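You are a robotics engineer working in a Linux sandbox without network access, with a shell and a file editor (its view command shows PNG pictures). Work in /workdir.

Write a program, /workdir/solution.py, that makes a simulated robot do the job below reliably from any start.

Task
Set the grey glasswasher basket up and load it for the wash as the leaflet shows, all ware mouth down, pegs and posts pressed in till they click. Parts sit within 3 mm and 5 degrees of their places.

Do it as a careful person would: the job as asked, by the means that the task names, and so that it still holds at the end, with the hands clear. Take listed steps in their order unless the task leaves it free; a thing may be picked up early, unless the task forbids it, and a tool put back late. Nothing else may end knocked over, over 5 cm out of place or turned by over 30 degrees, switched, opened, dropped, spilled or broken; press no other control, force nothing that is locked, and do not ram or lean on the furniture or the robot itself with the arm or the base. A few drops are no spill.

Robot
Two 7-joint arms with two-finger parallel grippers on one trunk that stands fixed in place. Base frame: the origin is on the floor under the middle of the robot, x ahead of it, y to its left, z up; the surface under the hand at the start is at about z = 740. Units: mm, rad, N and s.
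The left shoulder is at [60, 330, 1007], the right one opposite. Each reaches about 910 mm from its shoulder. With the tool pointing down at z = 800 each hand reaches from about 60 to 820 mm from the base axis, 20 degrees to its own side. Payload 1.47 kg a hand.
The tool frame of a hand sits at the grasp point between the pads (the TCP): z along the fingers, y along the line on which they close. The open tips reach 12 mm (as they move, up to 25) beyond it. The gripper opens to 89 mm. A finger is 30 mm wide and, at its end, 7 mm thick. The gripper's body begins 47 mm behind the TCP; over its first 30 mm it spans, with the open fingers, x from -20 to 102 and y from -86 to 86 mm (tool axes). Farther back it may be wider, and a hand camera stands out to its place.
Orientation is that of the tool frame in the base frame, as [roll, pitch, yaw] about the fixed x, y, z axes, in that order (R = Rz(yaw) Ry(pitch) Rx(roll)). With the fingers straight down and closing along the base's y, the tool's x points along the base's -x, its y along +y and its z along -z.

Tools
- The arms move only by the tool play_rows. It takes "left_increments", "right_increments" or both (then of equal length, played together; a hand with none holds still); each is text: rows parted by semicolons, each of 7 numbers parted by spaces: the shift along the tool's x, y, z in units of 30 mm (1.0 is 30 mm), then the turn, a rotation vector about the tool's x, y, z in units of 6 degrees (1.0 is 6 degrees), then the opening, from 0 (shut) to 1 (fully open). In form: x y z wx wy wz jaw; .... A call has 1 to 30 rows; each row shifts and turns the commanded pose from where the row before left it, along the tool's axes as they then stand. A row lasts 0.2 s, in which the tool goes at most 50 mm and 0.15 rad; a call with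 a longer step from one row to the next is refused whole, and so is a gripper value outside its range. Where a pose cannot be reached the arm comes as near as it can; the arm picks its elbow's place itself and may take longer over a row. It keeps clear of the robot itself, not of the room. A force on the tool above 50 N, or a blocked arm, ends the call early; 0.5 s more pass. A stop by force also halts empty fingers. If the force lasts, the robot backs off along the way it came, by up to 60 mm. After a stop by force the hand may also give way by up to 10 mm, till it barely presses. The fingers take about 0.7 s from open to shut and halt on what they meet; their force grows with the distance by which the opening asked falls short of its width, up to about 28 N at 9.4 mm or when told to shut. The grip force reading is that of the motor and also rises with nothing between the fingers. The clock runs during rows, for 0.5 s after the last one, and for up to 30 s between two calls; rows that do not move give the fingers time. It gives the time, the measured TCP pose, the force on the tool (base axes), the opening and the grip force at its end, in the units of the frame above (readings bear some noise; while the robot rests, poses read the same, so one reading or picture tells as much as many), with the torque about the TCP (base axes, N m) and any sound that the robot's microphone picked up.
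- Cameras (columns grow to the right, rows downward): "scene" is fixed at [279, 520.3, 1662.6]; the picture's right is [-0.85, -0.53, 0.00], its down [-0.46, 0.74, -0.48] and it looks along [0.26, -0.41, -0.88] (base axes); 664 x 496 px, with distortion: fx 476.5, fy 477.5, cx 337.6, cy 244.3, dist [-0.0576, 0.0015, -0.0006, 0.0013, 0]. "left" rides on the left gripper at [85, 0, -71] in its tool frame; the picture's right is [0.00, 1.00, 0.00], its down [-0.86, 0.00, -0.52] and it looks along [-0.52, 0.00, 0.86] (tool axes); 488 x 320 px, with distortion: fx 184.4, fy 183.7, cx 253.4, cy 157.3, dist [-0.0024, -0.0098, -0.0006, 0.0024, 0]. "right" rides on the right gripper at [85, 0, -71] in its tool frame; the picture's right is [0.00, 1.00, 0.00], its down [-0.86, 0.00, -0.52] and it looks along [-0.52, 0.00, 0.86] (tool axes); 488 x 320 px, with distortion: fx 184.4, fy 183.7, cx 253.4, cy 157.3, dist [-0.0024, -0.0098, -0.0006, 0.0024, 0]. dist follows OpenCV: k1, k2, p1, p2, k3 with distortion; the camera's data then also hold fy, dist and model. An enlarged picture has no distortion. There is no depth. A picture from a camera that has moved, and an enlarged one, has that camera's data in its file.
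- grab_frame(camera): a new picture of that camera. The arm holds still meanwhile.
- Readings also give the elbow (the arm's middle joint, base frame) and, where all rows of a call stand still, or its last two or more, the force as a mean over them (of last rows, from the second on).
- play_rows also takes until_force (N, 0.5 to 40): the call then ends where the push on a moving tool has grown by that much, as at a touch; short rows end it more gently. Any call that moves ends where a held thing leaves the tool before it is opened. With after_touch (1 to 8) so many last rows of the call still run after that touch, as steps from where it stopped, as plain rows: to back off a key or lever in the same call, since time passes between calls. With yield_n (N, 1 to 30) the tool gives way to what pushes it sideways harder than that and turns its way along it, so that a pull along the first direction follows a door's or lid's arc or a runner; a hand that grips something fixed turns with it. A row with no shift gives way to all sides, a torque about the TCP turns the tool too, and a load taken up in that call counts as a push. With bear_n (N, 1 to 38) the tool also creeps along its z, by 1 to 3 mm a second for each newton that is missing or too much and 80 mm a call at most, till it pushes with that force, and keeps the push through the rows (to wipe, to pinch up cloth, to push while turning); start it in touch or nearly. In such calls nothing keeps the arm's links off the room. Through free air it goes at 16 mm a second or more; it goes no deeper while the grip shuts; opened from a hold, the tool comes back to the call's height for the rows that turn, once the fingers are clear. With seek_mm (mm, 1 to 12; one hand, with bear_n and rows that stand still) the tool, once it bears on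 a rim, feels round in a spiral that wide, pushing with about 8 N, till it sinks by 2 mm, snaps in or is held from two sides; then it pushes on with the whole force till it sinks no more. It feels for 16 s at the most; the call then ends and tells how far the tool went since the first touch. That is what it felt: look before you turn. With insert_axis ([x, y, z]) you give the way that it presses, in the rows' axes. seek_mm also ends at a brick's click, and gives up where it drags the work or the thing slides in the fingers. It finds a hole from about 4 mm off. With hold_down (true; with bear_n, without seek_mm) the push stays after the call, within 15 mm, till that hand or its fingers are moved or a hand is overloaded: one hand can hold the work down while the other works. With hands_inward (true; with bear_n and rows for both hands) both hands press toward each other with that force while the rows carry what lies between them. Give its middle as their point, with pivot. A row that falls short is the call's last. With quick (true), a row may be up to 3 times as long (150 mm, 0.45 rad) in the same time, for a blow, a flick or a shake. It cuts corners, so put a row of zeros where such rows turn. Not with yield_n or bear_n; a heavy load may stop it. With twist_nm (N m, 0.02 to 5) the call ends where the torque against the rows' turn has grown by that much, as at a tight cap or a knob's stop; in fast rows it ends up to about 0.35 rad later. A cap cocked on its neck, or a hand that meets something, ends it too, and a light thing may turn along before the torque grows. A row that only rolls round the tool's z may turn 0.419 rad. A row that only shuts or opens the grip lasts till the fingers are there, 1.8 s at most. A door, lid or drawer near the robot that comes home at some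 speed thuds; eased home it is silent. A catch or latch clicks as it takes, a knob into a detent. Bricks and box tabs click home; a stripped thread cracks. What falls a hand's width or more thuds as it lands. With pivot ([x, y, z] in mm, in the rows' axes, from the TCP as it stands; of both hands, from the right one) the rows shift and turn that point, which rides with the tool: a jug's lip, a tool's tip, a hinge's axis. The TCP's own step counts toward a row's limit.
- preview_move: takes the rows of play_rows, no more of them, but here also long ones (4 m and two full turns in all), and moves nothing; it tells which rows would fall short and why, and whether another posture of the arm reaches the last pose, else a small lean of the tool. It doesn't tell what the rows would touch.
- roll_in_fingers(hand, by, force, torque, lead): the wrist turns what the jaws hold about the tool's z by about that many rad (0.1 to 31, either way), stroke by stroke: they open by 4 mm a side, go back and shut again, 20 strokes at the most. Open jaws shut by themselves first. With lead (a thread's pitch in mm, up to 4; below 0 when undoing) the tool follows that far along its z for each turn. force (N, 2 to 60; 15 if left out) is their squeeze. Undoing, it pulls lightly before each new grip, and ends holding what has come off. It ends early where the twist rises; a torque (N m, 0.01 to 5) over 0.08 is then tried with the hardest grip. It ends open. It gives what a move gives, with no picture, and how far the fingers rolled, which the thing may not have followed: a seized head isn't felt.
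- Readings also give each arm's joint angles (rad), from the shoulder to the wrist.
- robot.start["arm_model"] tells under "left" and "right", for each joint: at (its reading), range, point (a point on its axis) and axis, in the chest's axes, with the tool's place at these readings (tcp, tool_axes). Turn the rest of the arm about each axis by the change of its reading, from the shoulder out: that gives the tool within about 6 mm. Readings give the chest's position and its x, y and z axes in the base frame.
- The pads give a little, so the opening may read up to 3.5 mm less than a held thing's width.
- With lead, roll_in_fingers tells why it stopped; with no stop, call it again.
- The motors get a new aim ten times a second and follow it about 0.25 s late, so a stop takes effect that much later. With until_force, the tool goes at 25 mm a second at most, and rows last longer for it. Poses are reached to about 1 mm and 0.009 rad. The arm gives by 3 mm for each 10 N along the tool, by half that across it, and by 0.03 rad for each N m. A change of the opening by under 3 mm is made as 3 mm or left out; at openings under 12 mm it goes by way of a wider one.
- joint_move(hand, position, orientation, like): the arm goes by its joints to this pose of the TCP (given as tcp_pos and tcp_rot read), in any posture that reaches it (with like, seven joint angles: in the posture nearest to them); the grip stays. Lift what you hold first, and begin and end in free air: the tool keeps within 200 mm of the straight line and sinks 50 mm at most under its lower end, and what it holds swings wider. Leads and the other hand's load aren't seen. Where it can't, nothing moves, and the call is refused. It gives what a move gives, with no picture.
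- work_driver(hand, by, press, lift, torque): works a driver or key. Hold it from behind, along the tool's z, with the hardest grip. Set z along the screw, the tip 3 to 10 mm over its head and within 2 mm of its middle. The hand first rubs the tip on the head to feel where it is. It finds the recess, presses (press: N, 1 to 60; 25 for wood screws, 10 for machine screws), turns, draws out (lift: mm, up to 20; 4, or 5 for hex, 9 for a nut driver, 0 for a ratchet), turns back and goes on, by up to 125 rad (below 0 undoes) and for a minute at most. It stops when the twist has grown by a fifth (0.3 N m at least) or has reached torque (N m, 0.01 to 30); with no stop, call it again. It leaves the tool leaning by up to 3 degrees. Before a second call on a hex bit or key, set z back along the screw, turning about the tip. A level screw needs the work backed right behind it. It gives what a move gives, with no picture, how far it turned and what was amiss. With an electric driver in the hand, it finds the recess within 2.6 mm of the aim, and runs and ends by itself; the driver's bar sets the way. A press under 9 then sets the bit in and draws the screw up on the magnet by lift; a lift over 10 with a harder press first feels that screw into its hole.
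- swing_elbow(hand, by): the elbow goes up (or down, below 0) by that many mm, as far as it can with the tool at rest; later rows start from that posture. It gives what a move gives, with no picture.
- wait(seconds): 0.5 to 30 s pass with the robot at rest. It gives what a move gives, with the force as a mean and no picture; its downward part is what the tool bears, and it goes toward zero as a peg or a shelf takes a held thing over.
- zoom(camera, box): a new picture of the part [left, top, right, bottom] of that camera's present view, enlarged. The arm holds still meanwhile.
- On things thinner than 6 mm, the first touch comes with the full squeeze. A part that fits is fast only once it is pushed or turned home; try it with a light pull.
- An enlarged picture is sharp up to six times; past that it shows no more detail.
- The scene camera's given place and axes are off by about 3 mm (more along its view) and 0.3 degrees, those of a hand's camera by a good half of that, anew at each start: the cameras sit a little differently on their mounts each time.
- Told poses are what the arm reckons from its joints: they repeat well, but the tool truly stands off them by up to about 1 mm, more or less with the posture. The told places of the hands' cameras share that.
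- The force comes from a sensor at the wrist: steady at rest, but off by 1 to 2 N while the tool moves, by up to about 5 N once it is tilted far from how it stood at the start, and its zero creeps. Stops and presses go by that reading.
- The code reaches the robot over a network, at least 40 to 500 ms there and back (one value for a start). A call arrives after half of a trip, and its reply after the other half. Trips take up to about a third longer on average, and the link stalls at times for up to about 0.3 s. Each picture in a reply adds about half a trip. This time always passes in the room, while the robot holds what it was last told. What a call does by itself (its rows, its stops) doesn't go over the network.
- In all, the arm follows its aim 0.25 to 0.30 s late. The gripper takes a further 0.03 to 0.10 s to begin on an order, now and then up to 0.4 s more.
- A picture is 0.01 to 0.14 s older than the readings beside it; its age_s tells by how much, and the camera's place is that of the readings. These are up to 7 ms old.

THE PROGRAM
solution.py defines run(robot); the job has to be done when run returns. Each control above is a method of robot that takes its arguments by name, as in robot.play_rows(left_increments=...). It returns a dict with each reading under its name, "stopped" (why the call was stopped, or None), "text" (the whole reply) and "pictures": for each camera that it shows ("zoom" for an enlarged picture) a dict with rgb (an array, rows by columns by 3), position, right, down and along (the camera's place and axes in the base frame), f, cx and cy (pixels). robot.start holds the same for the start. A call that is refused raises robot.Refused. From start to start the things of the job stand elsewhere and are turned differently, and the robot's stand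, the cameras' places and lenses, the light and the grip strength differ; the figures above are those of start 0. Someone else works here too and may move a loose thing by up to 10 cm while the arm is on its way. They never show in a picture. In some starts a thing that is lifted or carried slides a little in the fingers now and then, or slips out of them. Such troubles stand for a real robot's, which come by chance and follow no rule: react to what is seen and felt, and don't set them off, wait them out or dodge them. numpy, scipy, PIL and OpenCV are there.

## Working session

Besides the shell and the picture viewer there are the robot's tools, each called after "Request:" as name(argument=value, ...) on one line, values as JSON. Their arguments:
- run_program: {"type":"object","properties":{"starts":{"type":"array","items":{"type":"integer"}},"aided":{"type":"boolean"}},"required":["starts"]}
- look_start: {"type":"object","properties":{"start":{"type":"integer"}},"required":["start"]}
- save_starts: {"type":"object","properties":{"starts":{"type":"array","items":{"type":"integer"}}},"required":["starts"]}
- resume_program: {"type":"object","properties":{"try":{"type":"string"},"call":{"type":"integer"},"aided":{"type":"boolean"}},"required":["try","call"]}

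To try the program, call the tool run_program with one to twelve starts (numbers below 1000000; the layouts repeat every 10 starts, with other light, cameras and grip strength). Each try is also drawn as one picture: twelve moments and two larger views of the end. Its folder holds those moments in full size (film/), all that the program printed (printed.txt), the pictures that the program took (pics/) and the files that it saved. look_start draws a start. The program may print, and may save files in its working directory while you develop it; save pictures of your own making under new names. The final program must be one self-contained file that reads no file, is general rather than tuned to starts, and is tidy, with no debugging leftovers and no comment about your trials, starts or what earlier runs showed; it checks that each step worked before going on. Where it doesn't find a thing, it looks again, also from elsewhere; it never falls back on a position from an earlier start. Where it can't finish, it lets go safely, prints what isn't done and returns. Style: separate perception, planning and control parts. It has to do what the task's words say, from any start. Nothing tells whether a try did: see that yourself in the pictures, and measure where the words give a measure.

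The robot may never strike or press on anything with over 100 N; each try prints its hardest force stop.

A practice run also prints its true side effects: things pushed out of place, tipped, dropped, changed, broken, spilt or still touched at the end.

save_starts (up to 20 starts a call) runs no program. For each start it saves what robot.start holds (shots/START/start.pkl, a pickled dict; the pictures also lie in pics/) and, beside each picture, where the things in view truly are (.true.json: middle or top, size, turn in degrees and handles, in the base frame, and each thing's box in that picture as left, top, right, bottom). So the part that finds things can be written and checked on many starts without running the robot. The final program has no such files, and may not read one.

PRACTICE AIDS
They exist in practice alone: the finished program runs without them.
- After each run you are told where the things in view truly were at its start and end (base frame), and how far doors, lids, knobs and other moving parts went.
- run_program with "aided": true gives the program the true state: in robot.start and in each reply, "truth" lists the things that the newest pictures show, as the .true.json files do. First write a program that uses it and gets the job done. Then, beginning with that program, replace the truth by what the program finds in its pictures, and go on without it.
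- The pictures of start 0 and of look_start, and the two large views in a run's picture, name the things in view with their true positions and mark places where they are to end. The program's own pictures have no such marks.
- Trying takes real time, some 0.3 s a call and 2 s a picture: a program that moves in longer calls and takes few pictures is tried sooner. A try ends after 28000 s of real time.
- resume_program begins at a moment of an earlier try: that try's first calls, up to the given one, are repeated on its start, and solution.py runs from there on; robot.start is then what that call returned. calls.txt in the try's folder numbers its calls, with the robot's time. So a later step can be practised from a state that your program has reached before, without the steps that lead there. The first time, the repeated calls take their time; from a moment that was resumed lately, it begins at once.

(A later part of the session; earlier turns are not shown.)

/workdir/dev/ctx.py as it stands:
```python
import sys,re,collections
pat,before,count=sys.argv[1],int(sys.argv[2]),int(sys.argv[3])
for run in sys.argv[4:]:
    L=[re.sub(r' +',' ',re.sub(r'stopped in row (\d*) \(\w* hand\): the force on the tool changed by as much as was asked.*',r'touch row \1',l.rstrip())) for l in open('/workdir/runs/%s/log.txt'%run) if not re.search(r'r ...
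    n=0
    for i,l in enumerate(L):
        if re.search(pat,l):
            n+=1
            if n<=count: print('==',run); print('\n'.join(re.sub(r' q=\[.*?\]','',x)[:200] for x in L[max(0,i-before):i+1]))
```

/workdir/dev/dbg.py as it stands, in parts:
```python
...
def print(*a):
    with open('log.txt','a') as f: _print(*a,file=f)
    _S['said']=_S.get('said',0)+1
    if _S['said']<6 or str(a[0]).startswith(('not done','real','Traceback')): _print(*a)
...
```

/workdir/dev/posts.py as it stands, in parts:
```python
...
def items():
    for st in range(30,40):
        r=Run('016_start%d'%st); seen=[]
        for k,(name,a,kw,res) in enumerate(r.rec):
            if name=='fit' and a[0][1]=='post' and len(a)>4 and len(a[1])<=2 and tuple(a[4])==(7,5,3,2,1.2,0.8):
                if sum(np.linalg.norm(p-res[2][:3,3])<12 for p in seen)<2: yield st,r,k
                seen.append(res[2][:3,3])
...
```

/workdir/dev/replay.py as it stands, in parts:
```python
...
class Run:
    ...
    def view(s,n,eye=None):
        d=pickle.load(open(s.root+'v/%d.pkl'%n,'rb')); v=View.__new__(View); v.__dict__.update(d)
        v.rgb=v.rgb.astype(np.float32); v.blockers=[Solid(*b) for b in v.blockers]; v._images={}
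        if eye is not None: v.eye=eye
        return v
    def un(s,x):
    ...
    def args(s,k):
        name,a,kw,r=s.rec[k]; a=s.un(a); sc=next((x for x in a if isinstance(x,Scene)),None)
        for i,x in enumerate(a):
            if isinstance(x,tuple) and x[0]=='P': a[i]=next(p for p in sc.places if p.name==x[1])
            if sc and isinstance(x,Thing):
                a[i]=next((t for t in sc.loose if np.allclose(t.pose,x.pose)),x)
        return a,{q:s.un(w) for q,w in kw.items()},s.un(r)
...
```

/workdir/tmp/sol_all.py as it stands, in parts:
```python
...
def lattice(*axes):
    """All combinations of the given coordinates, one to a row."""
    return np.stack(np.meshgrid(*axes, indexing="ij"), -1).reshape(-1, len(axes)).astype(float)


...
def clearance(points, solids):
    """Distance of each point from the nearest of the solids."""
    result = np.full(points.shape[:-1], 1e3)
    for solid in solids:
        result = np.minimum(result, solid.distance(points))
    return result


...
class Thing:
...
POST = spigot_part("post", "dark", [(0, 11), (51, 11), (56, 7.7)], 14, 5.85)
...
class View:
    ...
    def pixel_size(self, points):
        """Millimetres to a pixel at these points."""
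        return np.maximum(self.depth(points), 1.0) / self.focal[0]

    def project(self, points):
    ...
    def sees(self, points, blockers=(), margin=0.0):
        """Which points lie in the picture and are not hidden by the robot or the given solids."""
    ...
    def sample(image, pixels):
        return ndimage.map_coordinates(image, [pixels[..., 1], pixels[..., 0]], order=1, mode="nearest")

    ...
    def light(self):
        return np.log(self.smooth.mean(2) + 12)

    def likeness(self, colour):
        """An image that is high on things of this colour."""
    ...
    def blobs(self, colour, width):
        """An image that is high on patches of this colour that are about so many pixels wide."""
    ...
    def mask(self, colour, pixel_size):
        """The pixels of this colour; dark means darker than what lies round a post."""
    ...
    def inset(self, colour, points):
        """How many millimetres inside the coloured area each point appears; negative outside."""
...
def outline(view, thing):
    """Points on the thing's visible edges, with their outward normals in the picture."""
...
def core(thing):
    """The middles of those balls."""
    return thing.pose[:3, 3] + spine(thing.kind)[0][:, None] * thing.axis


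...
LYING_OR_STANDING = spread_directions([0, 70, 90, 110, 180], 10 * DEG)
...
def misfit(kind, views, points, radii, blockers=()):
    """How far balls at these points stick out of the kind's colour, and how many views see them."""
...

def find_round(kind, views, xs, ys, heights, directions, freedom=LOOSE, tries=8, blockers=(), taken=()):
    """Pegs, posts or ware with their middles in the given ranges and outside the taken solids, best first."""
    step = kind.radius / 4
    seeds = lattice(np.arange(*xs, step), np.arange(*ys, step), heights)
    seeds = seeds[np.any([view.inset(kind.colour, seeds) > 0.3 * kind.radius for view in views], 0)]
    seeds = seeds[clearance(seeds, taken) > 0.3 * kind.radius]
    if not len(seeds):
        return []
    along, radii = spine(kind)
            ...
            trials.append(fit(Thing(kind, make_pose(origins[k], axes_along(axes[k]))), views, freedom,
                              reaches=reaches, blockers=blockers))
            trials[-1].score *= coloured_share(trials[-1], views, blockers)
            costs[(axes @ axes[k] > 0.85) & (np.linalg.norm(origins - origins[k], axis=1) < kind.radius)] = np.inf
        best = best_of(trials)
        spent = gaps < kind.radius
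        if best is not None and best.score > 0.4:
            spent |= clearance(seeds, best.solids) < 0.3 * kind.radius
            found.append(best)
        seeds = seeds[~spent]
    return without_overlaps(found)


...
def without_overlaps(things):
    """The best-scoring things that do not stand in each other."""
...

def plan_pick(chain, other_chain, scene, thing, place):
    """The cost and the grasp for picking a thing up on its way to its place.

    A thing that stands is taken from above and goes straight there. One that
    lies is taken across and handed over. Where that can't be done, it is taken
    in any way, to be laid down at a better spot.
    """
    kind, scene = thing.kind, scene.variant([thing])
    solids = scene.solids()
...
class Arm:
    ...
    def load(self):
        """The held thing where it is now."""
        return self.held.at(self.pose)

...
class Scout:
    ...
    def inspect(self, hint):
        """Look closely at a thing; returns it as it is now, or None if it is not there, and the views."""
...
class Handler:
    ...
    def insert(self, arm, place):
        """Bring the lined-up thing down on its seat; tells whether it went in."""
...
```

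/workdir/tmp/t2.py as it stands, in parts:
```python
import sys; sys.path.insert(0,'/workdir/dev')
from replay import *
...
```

View /workdir/tmp/a.png

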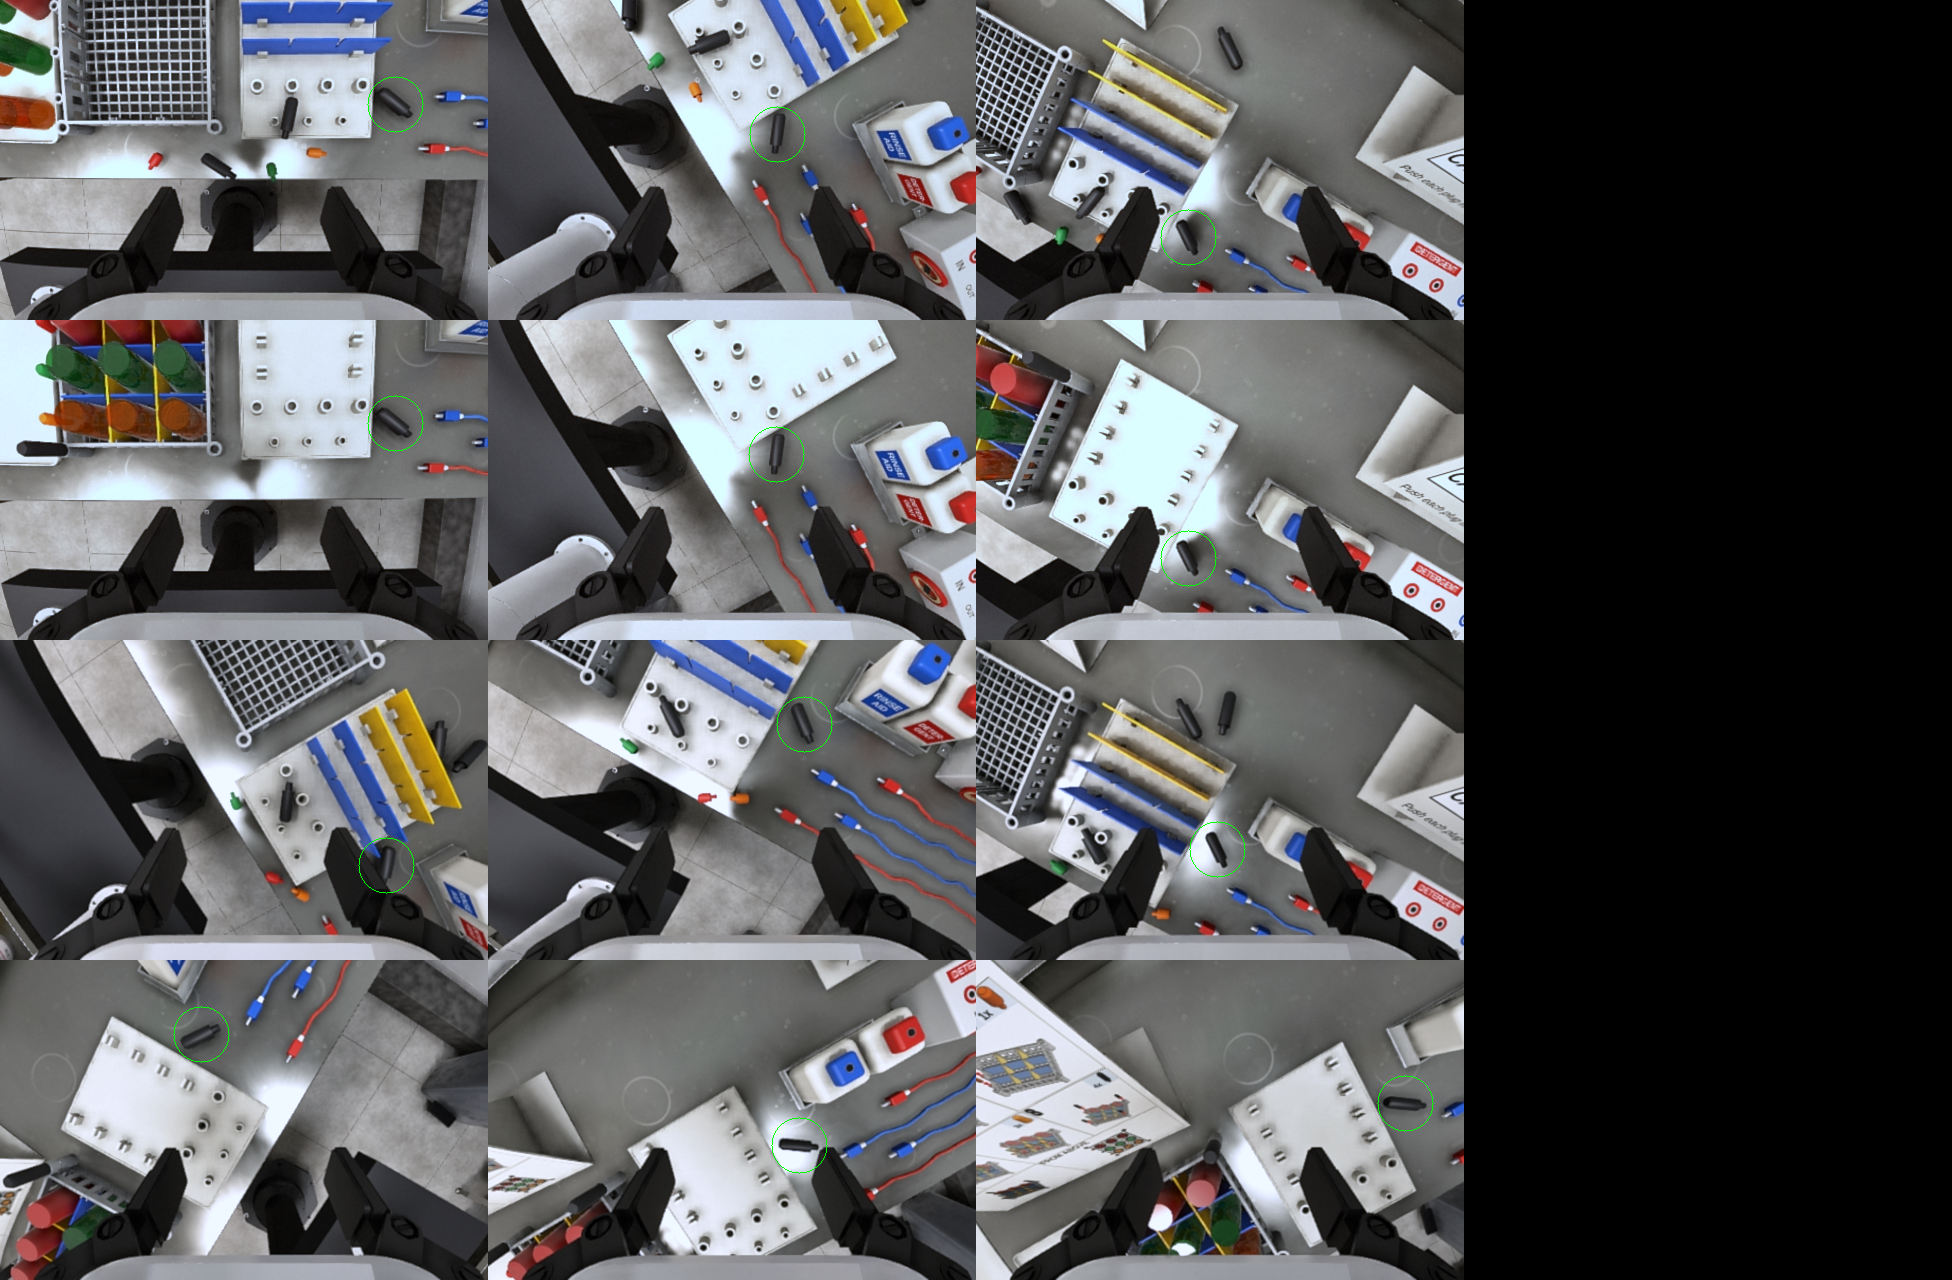

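```bash
cd /workdir && cat > tmp/t3.py <<'E'
import sys; sys.path.insert(0,'/workdir/dev')
from replay import *
import re,inspect
src=inspect.getsource(sol_all.find_round).replace("            found.append(best)\n","            found.append(best); best.rank=_\n").replace("    return without_overlaps(found)","    find_round.n=_\n    return without_overlaps(found)")
exec(src,sol_all.__dict__)
for name in sys.argv[1:]:
    R=Run(name); n=0
    for k,rec in enumerate(R.rec):
        if rec[0]=='find_round' and rec[1][0][1]=='post' and len(rec[1][1])>=5 and len(rec[1][5])<200:
            a,kw,r=R.args(k)
            if len(a[5])!=len(LYING_OR_STANDING): continue
            n+=1
            if n>3: break
            a[7]=70; t0=time.time(); f=sol_all.find_round(*a,**kw)
            print(name,k,len(a[1]),'tried',sol_all.find_round.n,'%.0fs'%(time.time()-t0),' '.join('#%d:%.2f(%.0f,%.0f,%.0f)'%(t.rank,t.score,*t.middle) for t in f if t.score>0.66),flush=True)
E
(python tmp/t3.py 021_start5{0,1,2,3,4} > tmp/o1.txt &  python tmp/t3.py 021_start5{5,6,7,8,9} > tmp/o2.txt; wait); cat tmp/o1.txt tmp/o2.txt
```

```text
021_start50 36 6 tried 69 21s #17:0.99(812,-230,751) #26:0.94(488,-320,751) #0:0.94(462,-141,759) #4:0.85(375,-14,753) #11:0.71(495,-18,748) #22:0.71(626,-173,752) #15:0.71(576,-250,754) #27:0.66(575,-172,755)
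021_start50 554 6 tried 69 23s #10:0.97(811,-230,751) #21:0.95(487,-320,751) #1:0.78(670,188,767) #4:0.74(668,29,772) #46:0.73(666,67,751) #12:0.70(510,-14,741)
021_start50 564 10 tried 69 37s #3:0.97(812,-230,750) #33:0.91(487,-320,751) #69:0.73(666,168,746) #49:0.73(589,218,747) #41:0.69(828,228,766)
021_start51 35 6 tried 66 16s #6:0.92(381,-61,752) #35:0.87(759,-329,751) #0:0.85(456,-210,760) #2:0.83(375,-289,755) #32:0.73(443,111,761) #19:0.68(592,-222,756) #20:0.67(644,-307,754)
021_start52 39 6 tried 69 22s #34:0.98(781,-386,751) #0:0.92(448,-300,760) #24:0.88(731,-341,750) #28:0.78(442,60,752) #27:0.75(593,-316,752) #29:0.73(559,-488,751) #5:0.71(593,-408,753) #17:0.69(470,88,757) #6:0.66(667,41,762)
021_start52 436 6 tried 68 22s #10:0.99(561,-489,750) #7:0.86(440,60,769) #5:0.76(443,-138,757) #25:0.73(472,90,754) #9:0.73(668,-99,762) #1:0.71(510,85,768) #39:0.71(550,93,746)
021_start52 450 10 tried 69 42s #7:0.67(448,-151,744)
021_start53 36 6 tried 69 19s #67:0.96(494,-455,751) #46:0.95(811,-326,750) #3:0.84(493,-184,758) #1:0.81(439,-145,751) #12:0.72(643,-286,754) #34:0.67(644,-359,753)
021_start54 34 6 tried 69 21s #8:0.90(625,-432,752) #2:0.85(448,-346,757) #0:0.81(787,-4,749) #46:0.73(690,-309,753) #11:0.71(636,-264,758) #55:0.70(507,-107,752) #21:0.67(687,-227,754) #33:0.67(721,84,765) #25:0.66(554,-282,744)
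021_start54 454 6 tried 57 21s #2:0.92(553,-286,758) #13:0.73(719,-71,775)
021_start55 34 6 tried 67 18s #0:0.98(880,-95,750) #1:0.96(460,-78,751) #3:0.94(536,-35,756) #12:0.93(489,148,750) #25:0.76(744,-204,750) #44:0.72(794,-202,752) #53:0.71(709,290,752) #58:0.69(637,-254,753) #24:0.68(771,238,758) #51:0.67(786,-265,764) #11:0.67(644,-179,754)
021_start55 471 6 tried 60 15s #28:0.76(771,57,758) #16:0.72(580,290,759) #9:0.71(768,260,759) #11:0.70(542,259,760)
021_start55 478 10 tried 69 40s 
021_start56 36 6 tried 69 19s #34:0.92(345,-379,750) #3:0.79(330,-216,755) #23:0.77(545,-238,755) #64:0.73(408,156,756) #40:0.69(312,-336,749) #49:0.69(646,-292,754)
021_start56 480 6 tried 61 21s #27:0.79(352,132,749) #4:0.78(395,-37,760) #58:0.76(357,95,748) #50:0.72(619,-2,746) #17:0.72(392,165,778) #5:0.71(621,-22,768) #3:0.67(621,128,766)
021_start56 494 10 tried 69 43s #6:0.84(351,132,750) #20:0.72(396,-30,751) #51:0.69(618,-2,746)
021_start57 34 6 tried 69 18s #1:0.94(503,-348,759) #3:0.92(776,-93,751) #0:0.90(421,-170,755) #10:0.81(407,-333,752) #12:0.78(718,109,769) #11:0.74(642,-287,755) #42:0.71(524,-116,746) #4:0.70(643,-364,754) #5:0.68(873,59,782)
021_start58 36 6 tried 69 18s #48:0.99(535,-288,750) #1:0.97(429,-100,756) #2:0.94(429,7,750) #7:0.91(775,15,749) #18:0.74(510,44,745) #8:0.74(645,-133,755) #39:0.72(696,-93,754) #4:0.70(644,-206,752)
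021_start59 35 6 tried 66 18s #0:0.98(510,-327,792) #3:0.93(395,-20,750) #52:0.92(710,-66,753) #58:0.75(443,112,760) #38:0.75(385,74,771) #14:0.74(619,-287,757) #30:0.73(368,75,750) #21:0.67(455,-105,757) #20:0.67(667,-258,754) #49:0.67(402,45,738)
021_start59 406 6 tried 51 14s #3:0.79(669,-65,750) #14:0.75(321,83,771) #12:0.73(382,75,756) #9:0.69(477,145,748) #23:0.67(483,135,777)
021_start59 417 10 tried 65 33s #28:0.73(668,110,750) #23:0.71(362,73,753) #42:0.67(814,-199,788) #37:0.66(667,-45,754)
```

```bash
cd /workdir && cat > tmp/t4.py <<'E'
import sys; sys.path.insert(0,'/workdir/dev')
from replay import *
import re,inspect
out=[]
for name in sys.argv[2:]:
    R=Run(name); n=0
    for k,rec in enumerate(R.rec):
        if rec[0]=='find_round' and rec[1][0][1]=='post' and len(rec[1][1])>=5 and len(rec[1][5])==len(LYING_OR_STANDING):
            a,kw,r=R.args(k)
            n+=1
            if n>2: break
            a[7]=110; f=sol_all.find_round(*a,**kw)
            out.append((name,k,[(t.pose,t.score) for t in f if t.score>0.55]))
pickle.dump(out,open(sys.argv[1],'wb'))
E
(python tmp/t4.py tmp/c1.pkl 021_start5{0,1,2,3,4,5,6,7,8,9} &  python tmp/t4.py tmp/c2.pkl 019_start4{0,1,2,3,4,5,6,7,8,9}; wait)
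```

```text
(no output)
```

```bash
cd /workdir && cat > tmp/t5.py <<'E'
import sys; sys.path.insert(0,'/workdir/dev')
from replay import *
rows=[]
for name,k,f in pickle.load(open('tmp/c1.pkl','rb'))+pickle.load(open('tmp/c2.pkl','rb')):
    R=Run(name); a,kw,r=R.args(k); views=a[1]; blockers=a[8]
    true=[R.un(rec[1][3]).middle for rec in R.rec if rec[0]=='plan_pick' and rec[1][3][1]=='post']
    true+= {'021_start50':[(487,-320,751)],'021_start52':[(561,-489,750)],'021_start58':[(535,-288,750),(429,-100,756),(429,7,750),(775,15,749)]}.get(name,[])
    for pose,score in f:
        t=Thing(POST,pose,score); lab=min(np.linalg.norm(np.subtract(m,t.middle)) for m in true)
        free=[];con=[];dark=[]
        for v in views:
            P,N=outline(v,t); seen=v.sees(P,blockers)
            if seen.mean()<0.5: continue
            P,N=P[seen],N[seen]; px=v.project(P); s=v.pixel_size(P)[:,None]
            c=core(t)[2:]; c=c[v.sees(c,blockers)]
            if not len(c): continue
            ins=np.median(v.sample(v.light,px-N*4/s)); out=v.sample(v.light,px+N*5/s)
            free.append((out-ins>0.2).mean()); con.append(np.median(out-ins)); dark.append(ins-np.percentile(v.light,10))
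        if free: rows.append((name,k,lab,score,np.mean(free),np.min(free),np.mean(con),np.mean(dark),len(free),t.middle,t.axis))
pickle.dump(rows,open('tmp/rows.pkl','wb'))
for title,sel in(('true',lambda r:r[2]<15),('false',lambda r:r[2]>=15 and r[3]>0.62)):
    S=[r for r in rows if sel(r)]; A=np.array([r[3:8] for r in S]); print(title,len(S)); print(np.percentile(A,[0,5,25,50,75,95,100],axis=0))
print('true, low'); 
for r in rows:
    if r[2]<15 and (r[3]<0.8 or r[4]<0.8): print(r[0],r[1],np.array(r[2:9]),r[9],r[10])
print('false, high'); 
for r in rows:
    if r[2]>=15 and r[3]*r[4]>0.55: print(r[0],r[1],np.array(r[2:9]),r[9],r[10])
E
python tmp/t5.py
```

```text
true 95
[[ 0.57  0.63  0.55  0.35 -0.14]
 [ 0.67  0.73  0.61  0.54 -0.05]
 [ 0.81  0.87  0.73  0.74  0.11]
 [ 0.91  0.95  0.9   0.91  0.29]
 [ 0.95  0.99  0.98  1.05  0.39]
 [ 0.98  1.    1.    1.17  0.65]
 [ 0.99  1.    1.    1.41  0.77]]
false 146
[[ 0.62  0.    0.   -0.11  0.09]
 [ 0.63  0.14  0.12  0.06  0.23]
 [ 0.66  0.56  0.48  0.23  0.58]
 [ 0.68  0.68  0.65  0.41  0.68]
 [ 0.73  0.73  0.7   0.5   0.78]
 [ 0.78  0.9   0.9   0.85  1.  ]
 [ 0.86  0.98  0.98  1.09  1.21]]
true, low
021_start52 39 [1.99 0.73 0.91 0.73 0.86 0.22 3.  ] [ 559.38 -488.03  750.64] [0.58 0.81 0.04]
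021_start53 36 [0.33 0.81 0.79 0.61 0.71 0.32 4.  ] [ 438.93 -144.97  750.83] [0.72 0.7  0.01]
021_start56 36 [1.53 0.79 0.87 0.78 1.18 0.26 2.  ] [ 329.82 -215.65  754.87] [0.97 0.14 0.22]
021_start56 36 [2.87 0.69 0.73 0.63 1.08 0.42 2.  ] [ 311.66 -335.56  748.79] [ 0.6  -0.8   0.02]
021_start56 480 [4.2  0.79 1.   1.   0.9  0.12 1.  ] [352.02 132.18 748.91] [ 0.67 -0.74  0.06]
021_start58 36 [7.55 0.72 0.75 0.74 0.54 0.65 2.  ] [695.91 -93.13 753.54] [ 0.   -1.   -0.01]
021_start59 35 [8.09 0.73 0.66 0.66 0.64 0.61 1.  ] [368.08  74.89 749.55] [-0.18 -0.15  0.97]
021_start59 35 [0.29 0.61 0.75 0.7  0.48 0.73 2.  ] [ 610.16 -209.36  754.13] [-0.11  0.99 -0.08]
019_start40 33 [0.23 0.81 0.78 0.57 1.05 0.29 4.  ] [375.47 -14.25 751.38] [0.57 0.82 0.01]
019_start41 35 [7.53 0.57 0.8  0.75 0.81 0.77 2.  ] [526.59 137.67 761.86] [ 0.99  0.07 -0.12]
019_start42 38 [0.91 0.71 0.88 0.63 0.91 0.18 3.  ] [ 560.96 -488.08  750.1 ] [0.59 0.81 0.  ]
019_start42 38 [12.62  0.6   0.85  0.74  0.74  0.73  2.  ] [533.4   93.74 745.21] [-1.   -0.05  0.08]
019_start43 36 [1.88 0.78 0.76 0.61 0.65 0.36 4.  ] [ 440.19 -144.78  750.18] [0.72 0.69 0.01]
019_start43 36 [4.88 0.67 0.92 0.84 0.97 0.33 5.  ] [ 494.84 -184.19  752.56] [-0.45 -0.85  0.26]
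019_start46 36 [2.46 0.78 0.84 0.77 1.11 0.28 2.  ] [ 329.04 -215.25  754.04] [0.96 0.14 0.22]
019_start46 36 [2.45 0.72 0.72 0.65 1.11 0.37 2.  ] [ 311.08 -335.31  748.68] [ 0.56 -0.83 -0.09]
019_start47 34 [1.03 0.75 0.82 0.64 1.03 0.43 3.  ] [ 407.93 -333.67  751.46] [-0.9  -0.44 -0.05]
019_start47 34 [0.28 0.64 0.63 0.59 0.35 0.45 2.  ] [726.67  83.82 789.72] [-0.08  0.94 -0.32]
019_start48 35 [4.22 0.68 0.73 0.73 0.54 0.62 2.  ] [644.52 -70.98 752.86] [-0.01 -1.    0.03]
019_start49 35 [10.    0.72  0.66  0.66  0.63  0.63  1.  ] [369.24  72.22 756.34] [-0.15 -0.15  0.98]
019_start49 35 [4.02 0.68 0.77 0.55 0.49 0.3  4.  ] [712.67 -69.16 753.45] [ 0.94 -0.35 -0.01]
019_start49 35 [7.51 0.66 0.65 0.65 0.47 0.71 2.  ] [ 663.58 -225.61  761.38] [-0.09  0.99  0.11]
019_start49 437 [11.39  0.71  0.76  0.76  0.81  0.64  1.  ] [369.44  71.64 758.47] [-0.2  -0.15  0.97]
false, high
021_start50 554 [287.46   0.78   0.79   0.72   0.36   0.23   2.  ] [669.6  188.43 767.11] [ 0.12  0.95 -0.28]
021_start52 39 [396.57   0.71   0.9    0.9    0.87   0.66   1.  ] [517.89  89.08 755.12] [-1.    0.03 -0.05]
021_start52 39 [387.48   0.67   0.94   0.94   0.8    0.68   1.  ] [454.15  86.13 763.38] [ 1.   -0.01  0.02]
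021_start52 436 [391.69   0.73   0.91   0.91   0.57   0.67   1.  ] [472.31  89.61 753.74] [-0.99  0.   -0.11]
021_start52 436 [391.8    0.71   0.89   0.85   0.59   0.74   2.  ] [510.23  85.47 768.44] [-0.98 -0.05  0.17]
021_start52 436 [407.2    0.71   0.87   0.8    0.76   0.82   2.  ] [550.14  92.71 746.31] [ 1.    0.03 -0.  ]
021_start54 34 [16.01  0.66  0.95  0.93  1.09  0.47  3.  ] [ 553.69 -282.17  743.98] [-0.01 -1.   -0.01]
021_start55 34 [261.68   0.71   0.8    0.65   0.66   0.82   2.  ] [709.18 289.63 752.38] [-0.99  0.1  -0.13]
021_start55 34 [175.67   0.65   0.88   0.86   0.88   0.69   2.  ] [592.76 289.78 755.17] [ 0.98  0.06 -0.18]
021_start55 471 [168.4    0.72   0.92   0.92   0.79   0.59   1.  ] [579.99 289.51 759.24] [-0.92 -0.15  0.36]
021_start56 480 [297.96   0.72   0.79   0.75   0.39   0.67   2.  ] [618.54  -2.34 745.63] [0.05 0.92 0.39]
021_start56 480 [60.27  0.72  0.86  0.86  0.48  0.77  1.  ] [391.85 164.99 777.66] [-0.01  0.2   0.98]
021_start56 480 [269.88   0.67   0.83   0.81   0.39   0.2    3.  ] [620.65 128.21 766.13] [-0.12 -0.97  0.19]
021_start59 35 [33.77  0.75  0.86  0.86  0.6   0.44  1.  ] [385.19  73.89 771.43] [-0.29 -0.06  0.95]
021_start59 406 [39.43  0.79  0.73  0.66  0.32  0.64  2.  ] [669.13 -64.75 749.89] [0.08 0.13 0.99]
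021_start59 406 [22.81  0.73  0.86  0.86  0.81  0.58  1.  ] [381.87  75.42 756.12] [ 0.01  0.13 -0.99]
021_start59 406 [137.04   0.69   0.86   0.86   0.72   0.6    1.  ] [476.73 144.7  748.26] [-0.99 -0.09  0.05]
021_start59 406 [140.7    0.67   0.87   0.82   0.91   0.63   2.  ] [483.   135.24 776.8 ] [ 0.94 -0.09  0.33]
019_start40 399 [271.62   0.83   0.71   0.71   0.51   0.58   1.  ] [669.96  29.38 769.21] [0.   0.95 0.3 ]
019_start40 399 [357.61   0.68   0.91   0.91   0.34   0.09   1.  ] [671.85 184.81 771.5 ] [-0.05 -0.88  0.48]
019_start42 38 [65.27  0.74  0.83  0.7   0.59  0.87  2.  ] [589.25  85.74 769.84] [-1.   -0.01  0.07]
019_start42 453 [72.02  0.68  0.89  0.88  0.49  0.87  2.  ] [591.88  82.41 782.56] [ 0.99  0.06 -0.12]
019_start45 34 [192.25   0.73   0.84   0.74   0.77   0.74   2.  ] [620.12 287.3  757.73] [-0.99 -0.04  0.11]
019_start45 413 [195.55   0.7    0.93   0.91   0.81   0.7    2.  ] [625.52 286.4  762.49] [ 0.96  0.09 -0.28]
019_start46 36 [270.36   0.69   0.91   0.89   0.34   0.24   2.  ] [620.25 139.93 763.58] [ 0.07  0.96 -0.28]
019_start47 34 [46.22  0.64  0.89  0.81  0.33  0.18  2.  ] [721.93 112.11 753.6 ] [ 0.02  0.89 -0.45]
019_start49 35 [36.58  0.69  0.87  0.87  0.36  0.65  1.  ] [395.14  68.79 739.44] [-0.06  0.07  1.  ]
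019_start49 35 [165.99   0.67   0.98   0.98   0.35   0.37   1.  ] [672.61  92.65 763.63] [ 0.06  0.93 -0.37]
019_start49 437 [35.25  0.75  0.83  0.83  0.44  0.76  1.  ] [394.1   69.77 740.32] [0.01 0.01 1.  ]
```

```bash
cd /workdir && cat > tmp/t6.py <<'E'
import sys; sys.path.insert(0,'/workdir/dev')
from replay import *
rows=pickle.load(open('tmp/rows.pkl','rb'))
true={}
for r in rows:
    if r[2]<15 and r[7]<0.46: true.setdefault((r[0],r[1]),[]).append(r[9])
def sizes(width): return [int(np.clip(share*width,3,400))|1 for share in (0.45,2.4,0.8)]
def v1(v,width):
    narrow,wide,mid=sizes(width)
    im=v.likeness('dark'); im=np.maximum(im,np.percentile(im,30))-np.maximum(v.saturation-0.3,0)*2
    im=cv2.GaussianBlur(im.astype(np.float32),(0,0),width*0.25)
    return cv2.morphologyEx(im,cv2.MORPH_TOPHAT,np.ones((wide,wide),np.uint8))
def v2(v,width):
    m=v.mask('dark',22/width); narrow=sizes(width)[0]
    m=cv2.morphologyEx(m.astype(np.uint8),cv2.MORPH_OPEN,np.ones((narrow,narrow),np.uint8))
    lab,n=ndimage.label(m); area=np.bincount(lab.ravel())/width**2
    return (m*np.clip(6/area,0.25,1)[lab]).astype(np.float32)
def v3(v,width):
    black=np.percentile(v.light,10)
    d=cv2.GaussianBlur(v.light.astype(np.float32),(0,0),width*0.2)-black
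    return v2(v,width)*np.clip((1.0-d)/0.5,0.15,1)
def v4(v,width): return v2(v,width)*np.minimum(v1(v,width),0.5)*2
def v5(v,width): return v3(v,width)*np.minimum(v1(v,width),0.5)*2
V={'v0':lambda v,w:v.blobs('dark',w),'v1':v1,'v2':v2,'v3':v3,'v4':v4,'v5':v5}
res={k:[] for k in V}; res.update({k+'m':[] for k in V}); tot=[]
for (name,k),T in true.items():
    R=Run(name); a,kw,r=R.args(k); kind,views,xs,ys,heights,_,_,_,blockers,taken=a
    step=kind.radius/4
    seeds=lattice(np.arange(*xs,step),np.arange(*ys,step),heights)
    seeds=seeds[np.any([view.inset(kind.colour,seeds)>0.3*kind.radius for view in views],0)]
    seeds=seeds[clearance(seeds,taken)>0.3*kind.radius]
    mf=np.clip(1-2*misfit(kind,views,seeds,11,blockers)[0],0,1); seeds,mf=seeds[mf>0],mf[mf>0]
    seen=[v.sees(seeds,blockers) for v in views]
    for key,f in V.items():
        st=np.full((len(views),len(seeds)),np.nan)
        for i,(v,s) in enumerate(zip(views,seen)):
            if s.any(): st[i,s]=v.sample(f(v,22/np.median(v.pixel_size(seeds[s]))),v.project(seeds[s]))
        w=np.nan_to_num(np.sort(st,0)[:2]).mean(0); cnt=np.isfinite(st).sum(0)
        for kk,s in((key,w*mf),(key+'m',np.nansum(st,0)/(cnt+1)*mf)):
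            S=seeds[np.argsort(-s)[:(s>0.03).sum()]]; rank={}; n=0
            while len(S) and n<300:
                g=np.linalg.norm(S[:,:2]-S[0,:2],axis=1)
                for j,m in enumerate(T):
                    if np.linalg.norm((m-S[0])[:2])<24: rank.setdefault(j,n)
                S=S[g>20]; n+=1
            res[kk]+=[rank.get(j,300) for j in range(len(T))]
            if kk=='v0': tot.append(n)
print('clusters',np.percentile(tot,[0,50,100]))
for k,v in res.items(): print(k,len(v),np.percentile(v,[25,50,75,90,95,100]))
E
python tmp/t6.py
```

```text
clusters [31. 69. 93.]
v0 83 [ 1.   3.   8.  20.  26.9 33. ]
v1 83 [ 0.   1.   5.   7.8 10.9 21. ]
v2 83 [ 0.5  3.   7.5 15.8 24.9 37. ]
v3 83 [ 0.   2.   8.5 19.8 24.6 35. ]
v4 83 [ 0.   2.   6.  17.2 21.8 30. ]
v5 83 [ 0.   3.   7.5 17.6 21.9 33. ]
v0m 83 [ 0.   2.   7.  12.  17.6 24. ]
v1m 83 [ 0.   1.   4.   6.8  7.  11. ]
v2m 83 [ 0.   3.   5.5 10.  14.8 21. ]
v3m 83 [ 0.   2.   6.  12.8 15.9 31. ]
v4m 83 [ 0.   2.   5.   8.8 12.  16. ]
v5m 83 [ 0.   2.   5.5  9.8 14.9 29. ]
```

```bash
cd /workdir && python dev/ctx.py "has slipped|can't be taken" 14 3 021_start55 021_start56 021_start58 | cut -c1-250; grep -h "left the tool\|heard" runs/021_start5[568]/log.txt | grep -v snap | cut -c1-300
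```

```text
== 021_start55
[ 219 #101] find_in_hand r63 [v40 v41] -> <long divider [619.7 150.8 856.3] ax[ 0. -0. 1.] yaw90.3 s0.76>
[ 223 #106] find_in_hand r66 [v42 v43] -> <long divider [620.4 151. 843.4] ax[0.02 0. 1. ] yaw89.7 s0.95>
[ 228 #111] find_in_hand r69 [v44 v45] -> <long divider [619.5 150.1 844.9] ax[ 0. -0. 1.] yaw89.7 s0.97>
[ 232 #116] find_in_hand r72 [v46 v47] -> <long divider [620. 151. 844.6] ax[0. 0. 1.] yaw89.7 s0.94>
[ 240 #117] ~ play_rows touch row 27
[ 241 #118] feel right [ -0. -0. -52.17] 5 -> 49.30 of 52.2 f5 F=[-1.4 -0.8 3. ] (12s)
[ 244 #122] fit r75 [v48 v49] -> <long divider [620.3 151. 794.7] ax[0. 0. 1.] yaw89.9 s0.95>
[ 244 #122] measure near long divider [v48 v49] -> None ERR [ 0.54 -0.01 0.36] 0.6mm 0.1deg s0.95 clicks 0
[ 251 #124] > inspect <cross divider [ 785.7 -183.2 794.3] ax[-0. 0. 1.] yaw85.3 s0.77>
[ 260 #129] steady_fit r76 [v50 v51] -> <cross divider [ 786. -183.1 794.1] ax[-0. 0. 1.] yaw85.4 s0.87>
[ 260 #129] plan_pick r77 left cross divider -> [inf None]
[ 260 #129] plan_pick r78 left cross divider -> [inf None]
[ 260 #129] plan_pick r79 left cross divider -> [inf None]
[ 260 #129] plan_pick r80 left cross divider -> [inf None] (2s)
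left cross divider: the cross divider lies where it can't be taken
== 021_start55
[ 1058 #539] steady_fit r264 [v167 v168] -> <green glass [653.9 76.9 748.3] ax[ 0. -0. 1.] yaw0.1 s0.76>
[ 1058 #539] measure right green glass [v167 v168] -> None ERR [-0.7 -0. -0.07] 0.7mm 0.0deg s0.76 clicks 3
[ 1063 #541] > inspect <green glass [645.1 339.6 743.9] ax[-0. 0. 1.] yaw10.2 s0.83>
[ 1071 #546] steady_fit r265 [v169 v170] -> <green glass [645.4 339.2 744. ] ax[ 0. -0. 1.] yaw9.8 s0.79>
[ 1071 #546] plan_pick r266 middle green glass -> [inf None] (2s)
[ 1071 #546] plan_pick r267 middle green glass -> [0.00 <G p[ 0. 0. 78.8] z[-0. -0. -1.] w49.6/61.6 c0.00>] (2s)
[ 1071 #546] > pick <green glass [645.4 339.2 744. ] ax[ 0. -0. 1.] yaw9.8 s0.79> [v169 v170] <G p[ 0. 0. 78.8] z[-0. -0. -1.] w49.6/61.6 c0.00> left
[ 1079 #549] fit r268 [v169 v170 v171] -> <green glass [645.4 339.2 744. ] ax[ 0. -0. 1.] yaw9.7 s0.81>
[ 1086 #552] feel left [ -0.02 0.01 -30. ] 4 -> 29.80 of 30.0 f4 F=[-1.4 -0.5 0.7] (2s)
[ 1088 #553] take left -> True w=48.6 F=[-1.6 -0.7 0.8] (6s)
[ 1090 #554] feel left [ 0. 0. 24.] 4 -> 24.20 of 24.0 f20 F=[-1.5 -0.5 -0.9] (2s)
[ 1090 #554] plan_place r270 middle green glass -> [0.00 <T [654.2 150.9 827. ] z[ 0. 0.01 -1. ] x[ 0.98 -0.17 0. ]>]
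[ 1090 #554] > seat left middle green glass <T [654.2 150.9 827. ] z[ 0. 0.01 -1. ] x[ 0.98 -0.17 0. ]>
[ 1092 #555] ~ play_rows stopped in row 6 (left hand): the held thing left the tool; the commanded pose is now the measured one
middle green glass: the green glass has slipped from the fingers
== 021_start55
[ 1843 #939] fit r447 [v278 v279] -> <post [537.6 -62.3 762.9] ax[-0.06 0.96 -0.26] yaw-2.5 s0.97>
[ 1843 #939] refit_spigot r448 [v278 v279] -> <post [537.7 -62.2 763. ] ax[-0.07 0.96 -0.26] yaw1.5 s0.97>
[ 1843 #939] laid_flat r449 [v278 v279] -> <post [537.7 -62.2 763. ] ax[-0.07 0.96 -0.26] yaw1.5 s0.97>
[ 1843 #939] plan_pick r450 near right post -> [1.67 <G p[ -3.5 -19.7 1.5] z[0.17 0.95 0.26] w22.0/35.0 c0.00>] (4s)
[ 1843 #939] plan_pick r451 near right post -> [1.78 <G p[ -3.5 -19.7 1.5] z[0.17 0.95 0.26] w22.0/35.0 c0.15>] (8s)
[ 1843 #939] > pick <post [537.7 -62.2 763. ] ax[-0.07 0.96 -0.26] yaw1.5 s0.97> [v278 v279] <G p[ -3.5 -19.7 1.5] z[0.17 0.95 0.26] w22.0/35.0 c0.00> right
[ 1858 #942] fit r452 [v278 v279 v280] -> <post [537.8 -62.4 763. ] ax[-0.07 0.96 -0.26] yaw1.6 s0.98>
[ 1867 #946] feel right [ 0.47 0.06 -30. ] 4 -> 29.88 of 30.0 f4 F=[-0.1 -1.1 -0.6] (2s)
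[ 1868 #947] take right -> True w=22.1 F=[ 0.2 -1. -0.6] (5s)
[ 1870 #948] feel right [ 0. 0. 24.] 4 -> 24.00 of 24.0 f20 F=[ 0.1 -1.2 -1. ] (2s)
[ 1870 #948] plan_place r454 near right post -> [inf None]
[ 1870 #948] plan_handover r455 near right post -> [<T [ 520. -120. 890.4] z[0. 0.77 0.64] x[ 0.98 0.11 -0.14]> <G p[-0. 0. 53.1] z[ 0. -0. -1.] w22.0/34.0 c0.01>] (4s)
[ 1870 #948] > hand_over right <T [ 520. -120. 890.4] z[0. 0.77 0.64] x[ 0.98 0.11 -0.14]> <G p[-0. 0. 53.1] z[ 0. -0. -1.] w22.0/34.0 c0.01>
[ 1876 #949] ~ play_rows heard: thud | stopped in row 14 (right hand): the held thing left the tool; the commanded pose is now the measured one
near right post: the post has slipped from the fingers
== 021_start56
[ 209 #106] fit r77 [v42 v43] -> <long divider [471.8 50.7 795.1] ax[-0.01 0. 1. ] yaw89.7 s0.93>
[ 209 #106] measure near long divider [v42 v43] -> None ERR [-0.14 0.27 0.44] 0.5mm 0.6deg s0.93 clicks 0
[ 214 #108] > inspect <cross divider [ 635.8 -232. 796.5] ax[ 0. -0. 1.] yaw90.2 s0.71>
[ 222 #113] steady_fit r78 [v44 v45] -> <cross divider [ 635.1 -232.1 794.6] ax[ 0.01 -0. 1. ] yaw90.1 s0.97>
[ 222 #113] plan_pick r79 left cross divider -> [0.20 <G p[0. 0. 4.6] z[ 0. -0. -1.] w3.0/19.0 c0.02>] (2s)
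[ 222 #113] plan_pick r80 left cross divider -> [2.29 <G p[66.3 0. 2.5] z[-0.41 -0. -0.91] w3.0/19.0 c1.30>]
[ 222 #113] > pick <cross divider [ 635.1 -232.1 794.6] ax[ 0.01 -0. 1. ] yaw90.1 s0.97> [v44 v45] <G p[0. 0. 4.6] z[ 0. -0. -1.] w3.0/19.0 c0.02> right
[ 229 #116] fit r81 [v44 v45 v46] -> <cross divider [ 635. -232.1 794.3] ax[ 0.01 -0. 1. ] yaw90.1 s0.95>
[ 237 #120] feel right [ -0.14 0. -30. ] 4 -> 30.50 of 30.0 f4 F=[ 0. -0.2 -0.5] (2s)
[ 238 #121] take right -> True w=2.9 F=[ 0. -0.2 -0.4] (6s)
[ 240 #122] feel right [ 0. 0. 24.] 4 -> 24.10 of 24.0 f20 F=[ 0.2 -0.5 -0.2] (2s)
[ 240 #122] plan_place r83 left cross divider -> [0.02 <T [507.3 86.5 798.9] z[-0. -0. -1.] x[ 1. -0.01 -0. ]>]
[ 240 #122] > seat right left cross divider <T [507.3 86.5 798.9] z[-0. -0. -1.] x[ 1. -0.01 -0. ]>
[ 242 #123] ~ play_rows stopped in row 4 (right hand): the held thing left the tool; the commanded pose is now the measured one
left cross divider: the cross divider has slipped from the fingers
== 021_start58
[ 1297 #685] measure middle amber glass [v197 v198] -> None ERR [-0.41 -0.34 0.15] 0.5mm 0.0deg s0.81 clicks 3
[ 1302 #687] > inspect <amber glass [691.4 524.7 743.5] ax[-0. -0. 1.] yaw13.1 s0.81>
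[ 1309 #692] steady_fit r362 [v199 v200] -> <amber glass [690.3 523.6 743.4] ax[-0. 0. 1.] yaw18.3 s0.89>
[ 1309 #692] plan_pick r363 left amber glass -> [inf None] (3s)
[ 1309 #692] plan_pick r364 left amber glass -> [0.15 <G p[ 0. 0. 72.7] z[-0. -0. -1.] w49.9/61.9 c0.15>] (2s)
[ 1309 #692] > pick <amber glass [690.3 523.6 743.4] ax[-0. 0. 1.] yaw18.3 s0.89> [v199 v200] <G p[ 0. 0. 72.7] z[-0. -0. -1.] w49.9/61.9 c0.15> left
[ 1317 #695] fit r365 [v199 v200 v201] -> <amber glass [690.3 523.6 743.5] ax[-0. 0. 1.] yaw18.3 s0.91>
[ 1322 #697] feel left [ 0.01 -0.01 -30. ] 4 -> 29.60 of 30.0 f4 F=[ 0.8 -0.4 -0.2] (2s)
[ 1324 #698] take left -> True w=48.8 F=[ 0.8 -0.6 -0.2] (4s)
[ 1327 #699] feel left [ 0. 0. 24.] 4 -> 24.30 of 24.0 f20 F=[ 0.5 -0.5 -1.9] (2s)
[ 1327 #699] plan_place r367 left amber glass -> [0.03 <T [535.9 225.3 821.3] z[ 0. 0. -1.] x[ 0.77 -0.64 -0. ]>]
[ 1327 #699] > seat left left amber glass <T [535.9 225.3 821.3] z[ 0. 0. -1.] x[ 0.77 -0.64 -0. ]>
[ 1336 #704] find_in_hand r370 [v202 v203] -> <amber glass [532.8 229.1 815. ] ax[-0.01 -0. 1. ] yaw-30.4 s0.82>
[ 1338 #706] ~ play_rows stopped in row 1 (left hand): the held thing left the tool; the commanded pose is now the measured one
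left amber glass: the amber glass has slipped from the fingers
[ 1092 #555]     ~ play_rows stopped in row 6 (left hand): the held thing left the tool; the commanded pose is now the measured one
[ 1876 #949]     ~ play_rows heard: thud | stopped in row 14 (right hand): the held thing left the tool; the commanded pose is now the measured one
[ 1878 #950]     ~ play_rows heard: thud
[  242 #123]     ~ play_rows stopped in row 4 (right hand): the held thing left the tool; the commanded pose is now the measured one
[ 1338 #706]     ~ play_rows stopped in row 1 (left hand): the held thing left the tool; the commanded pose is now the measured one
```

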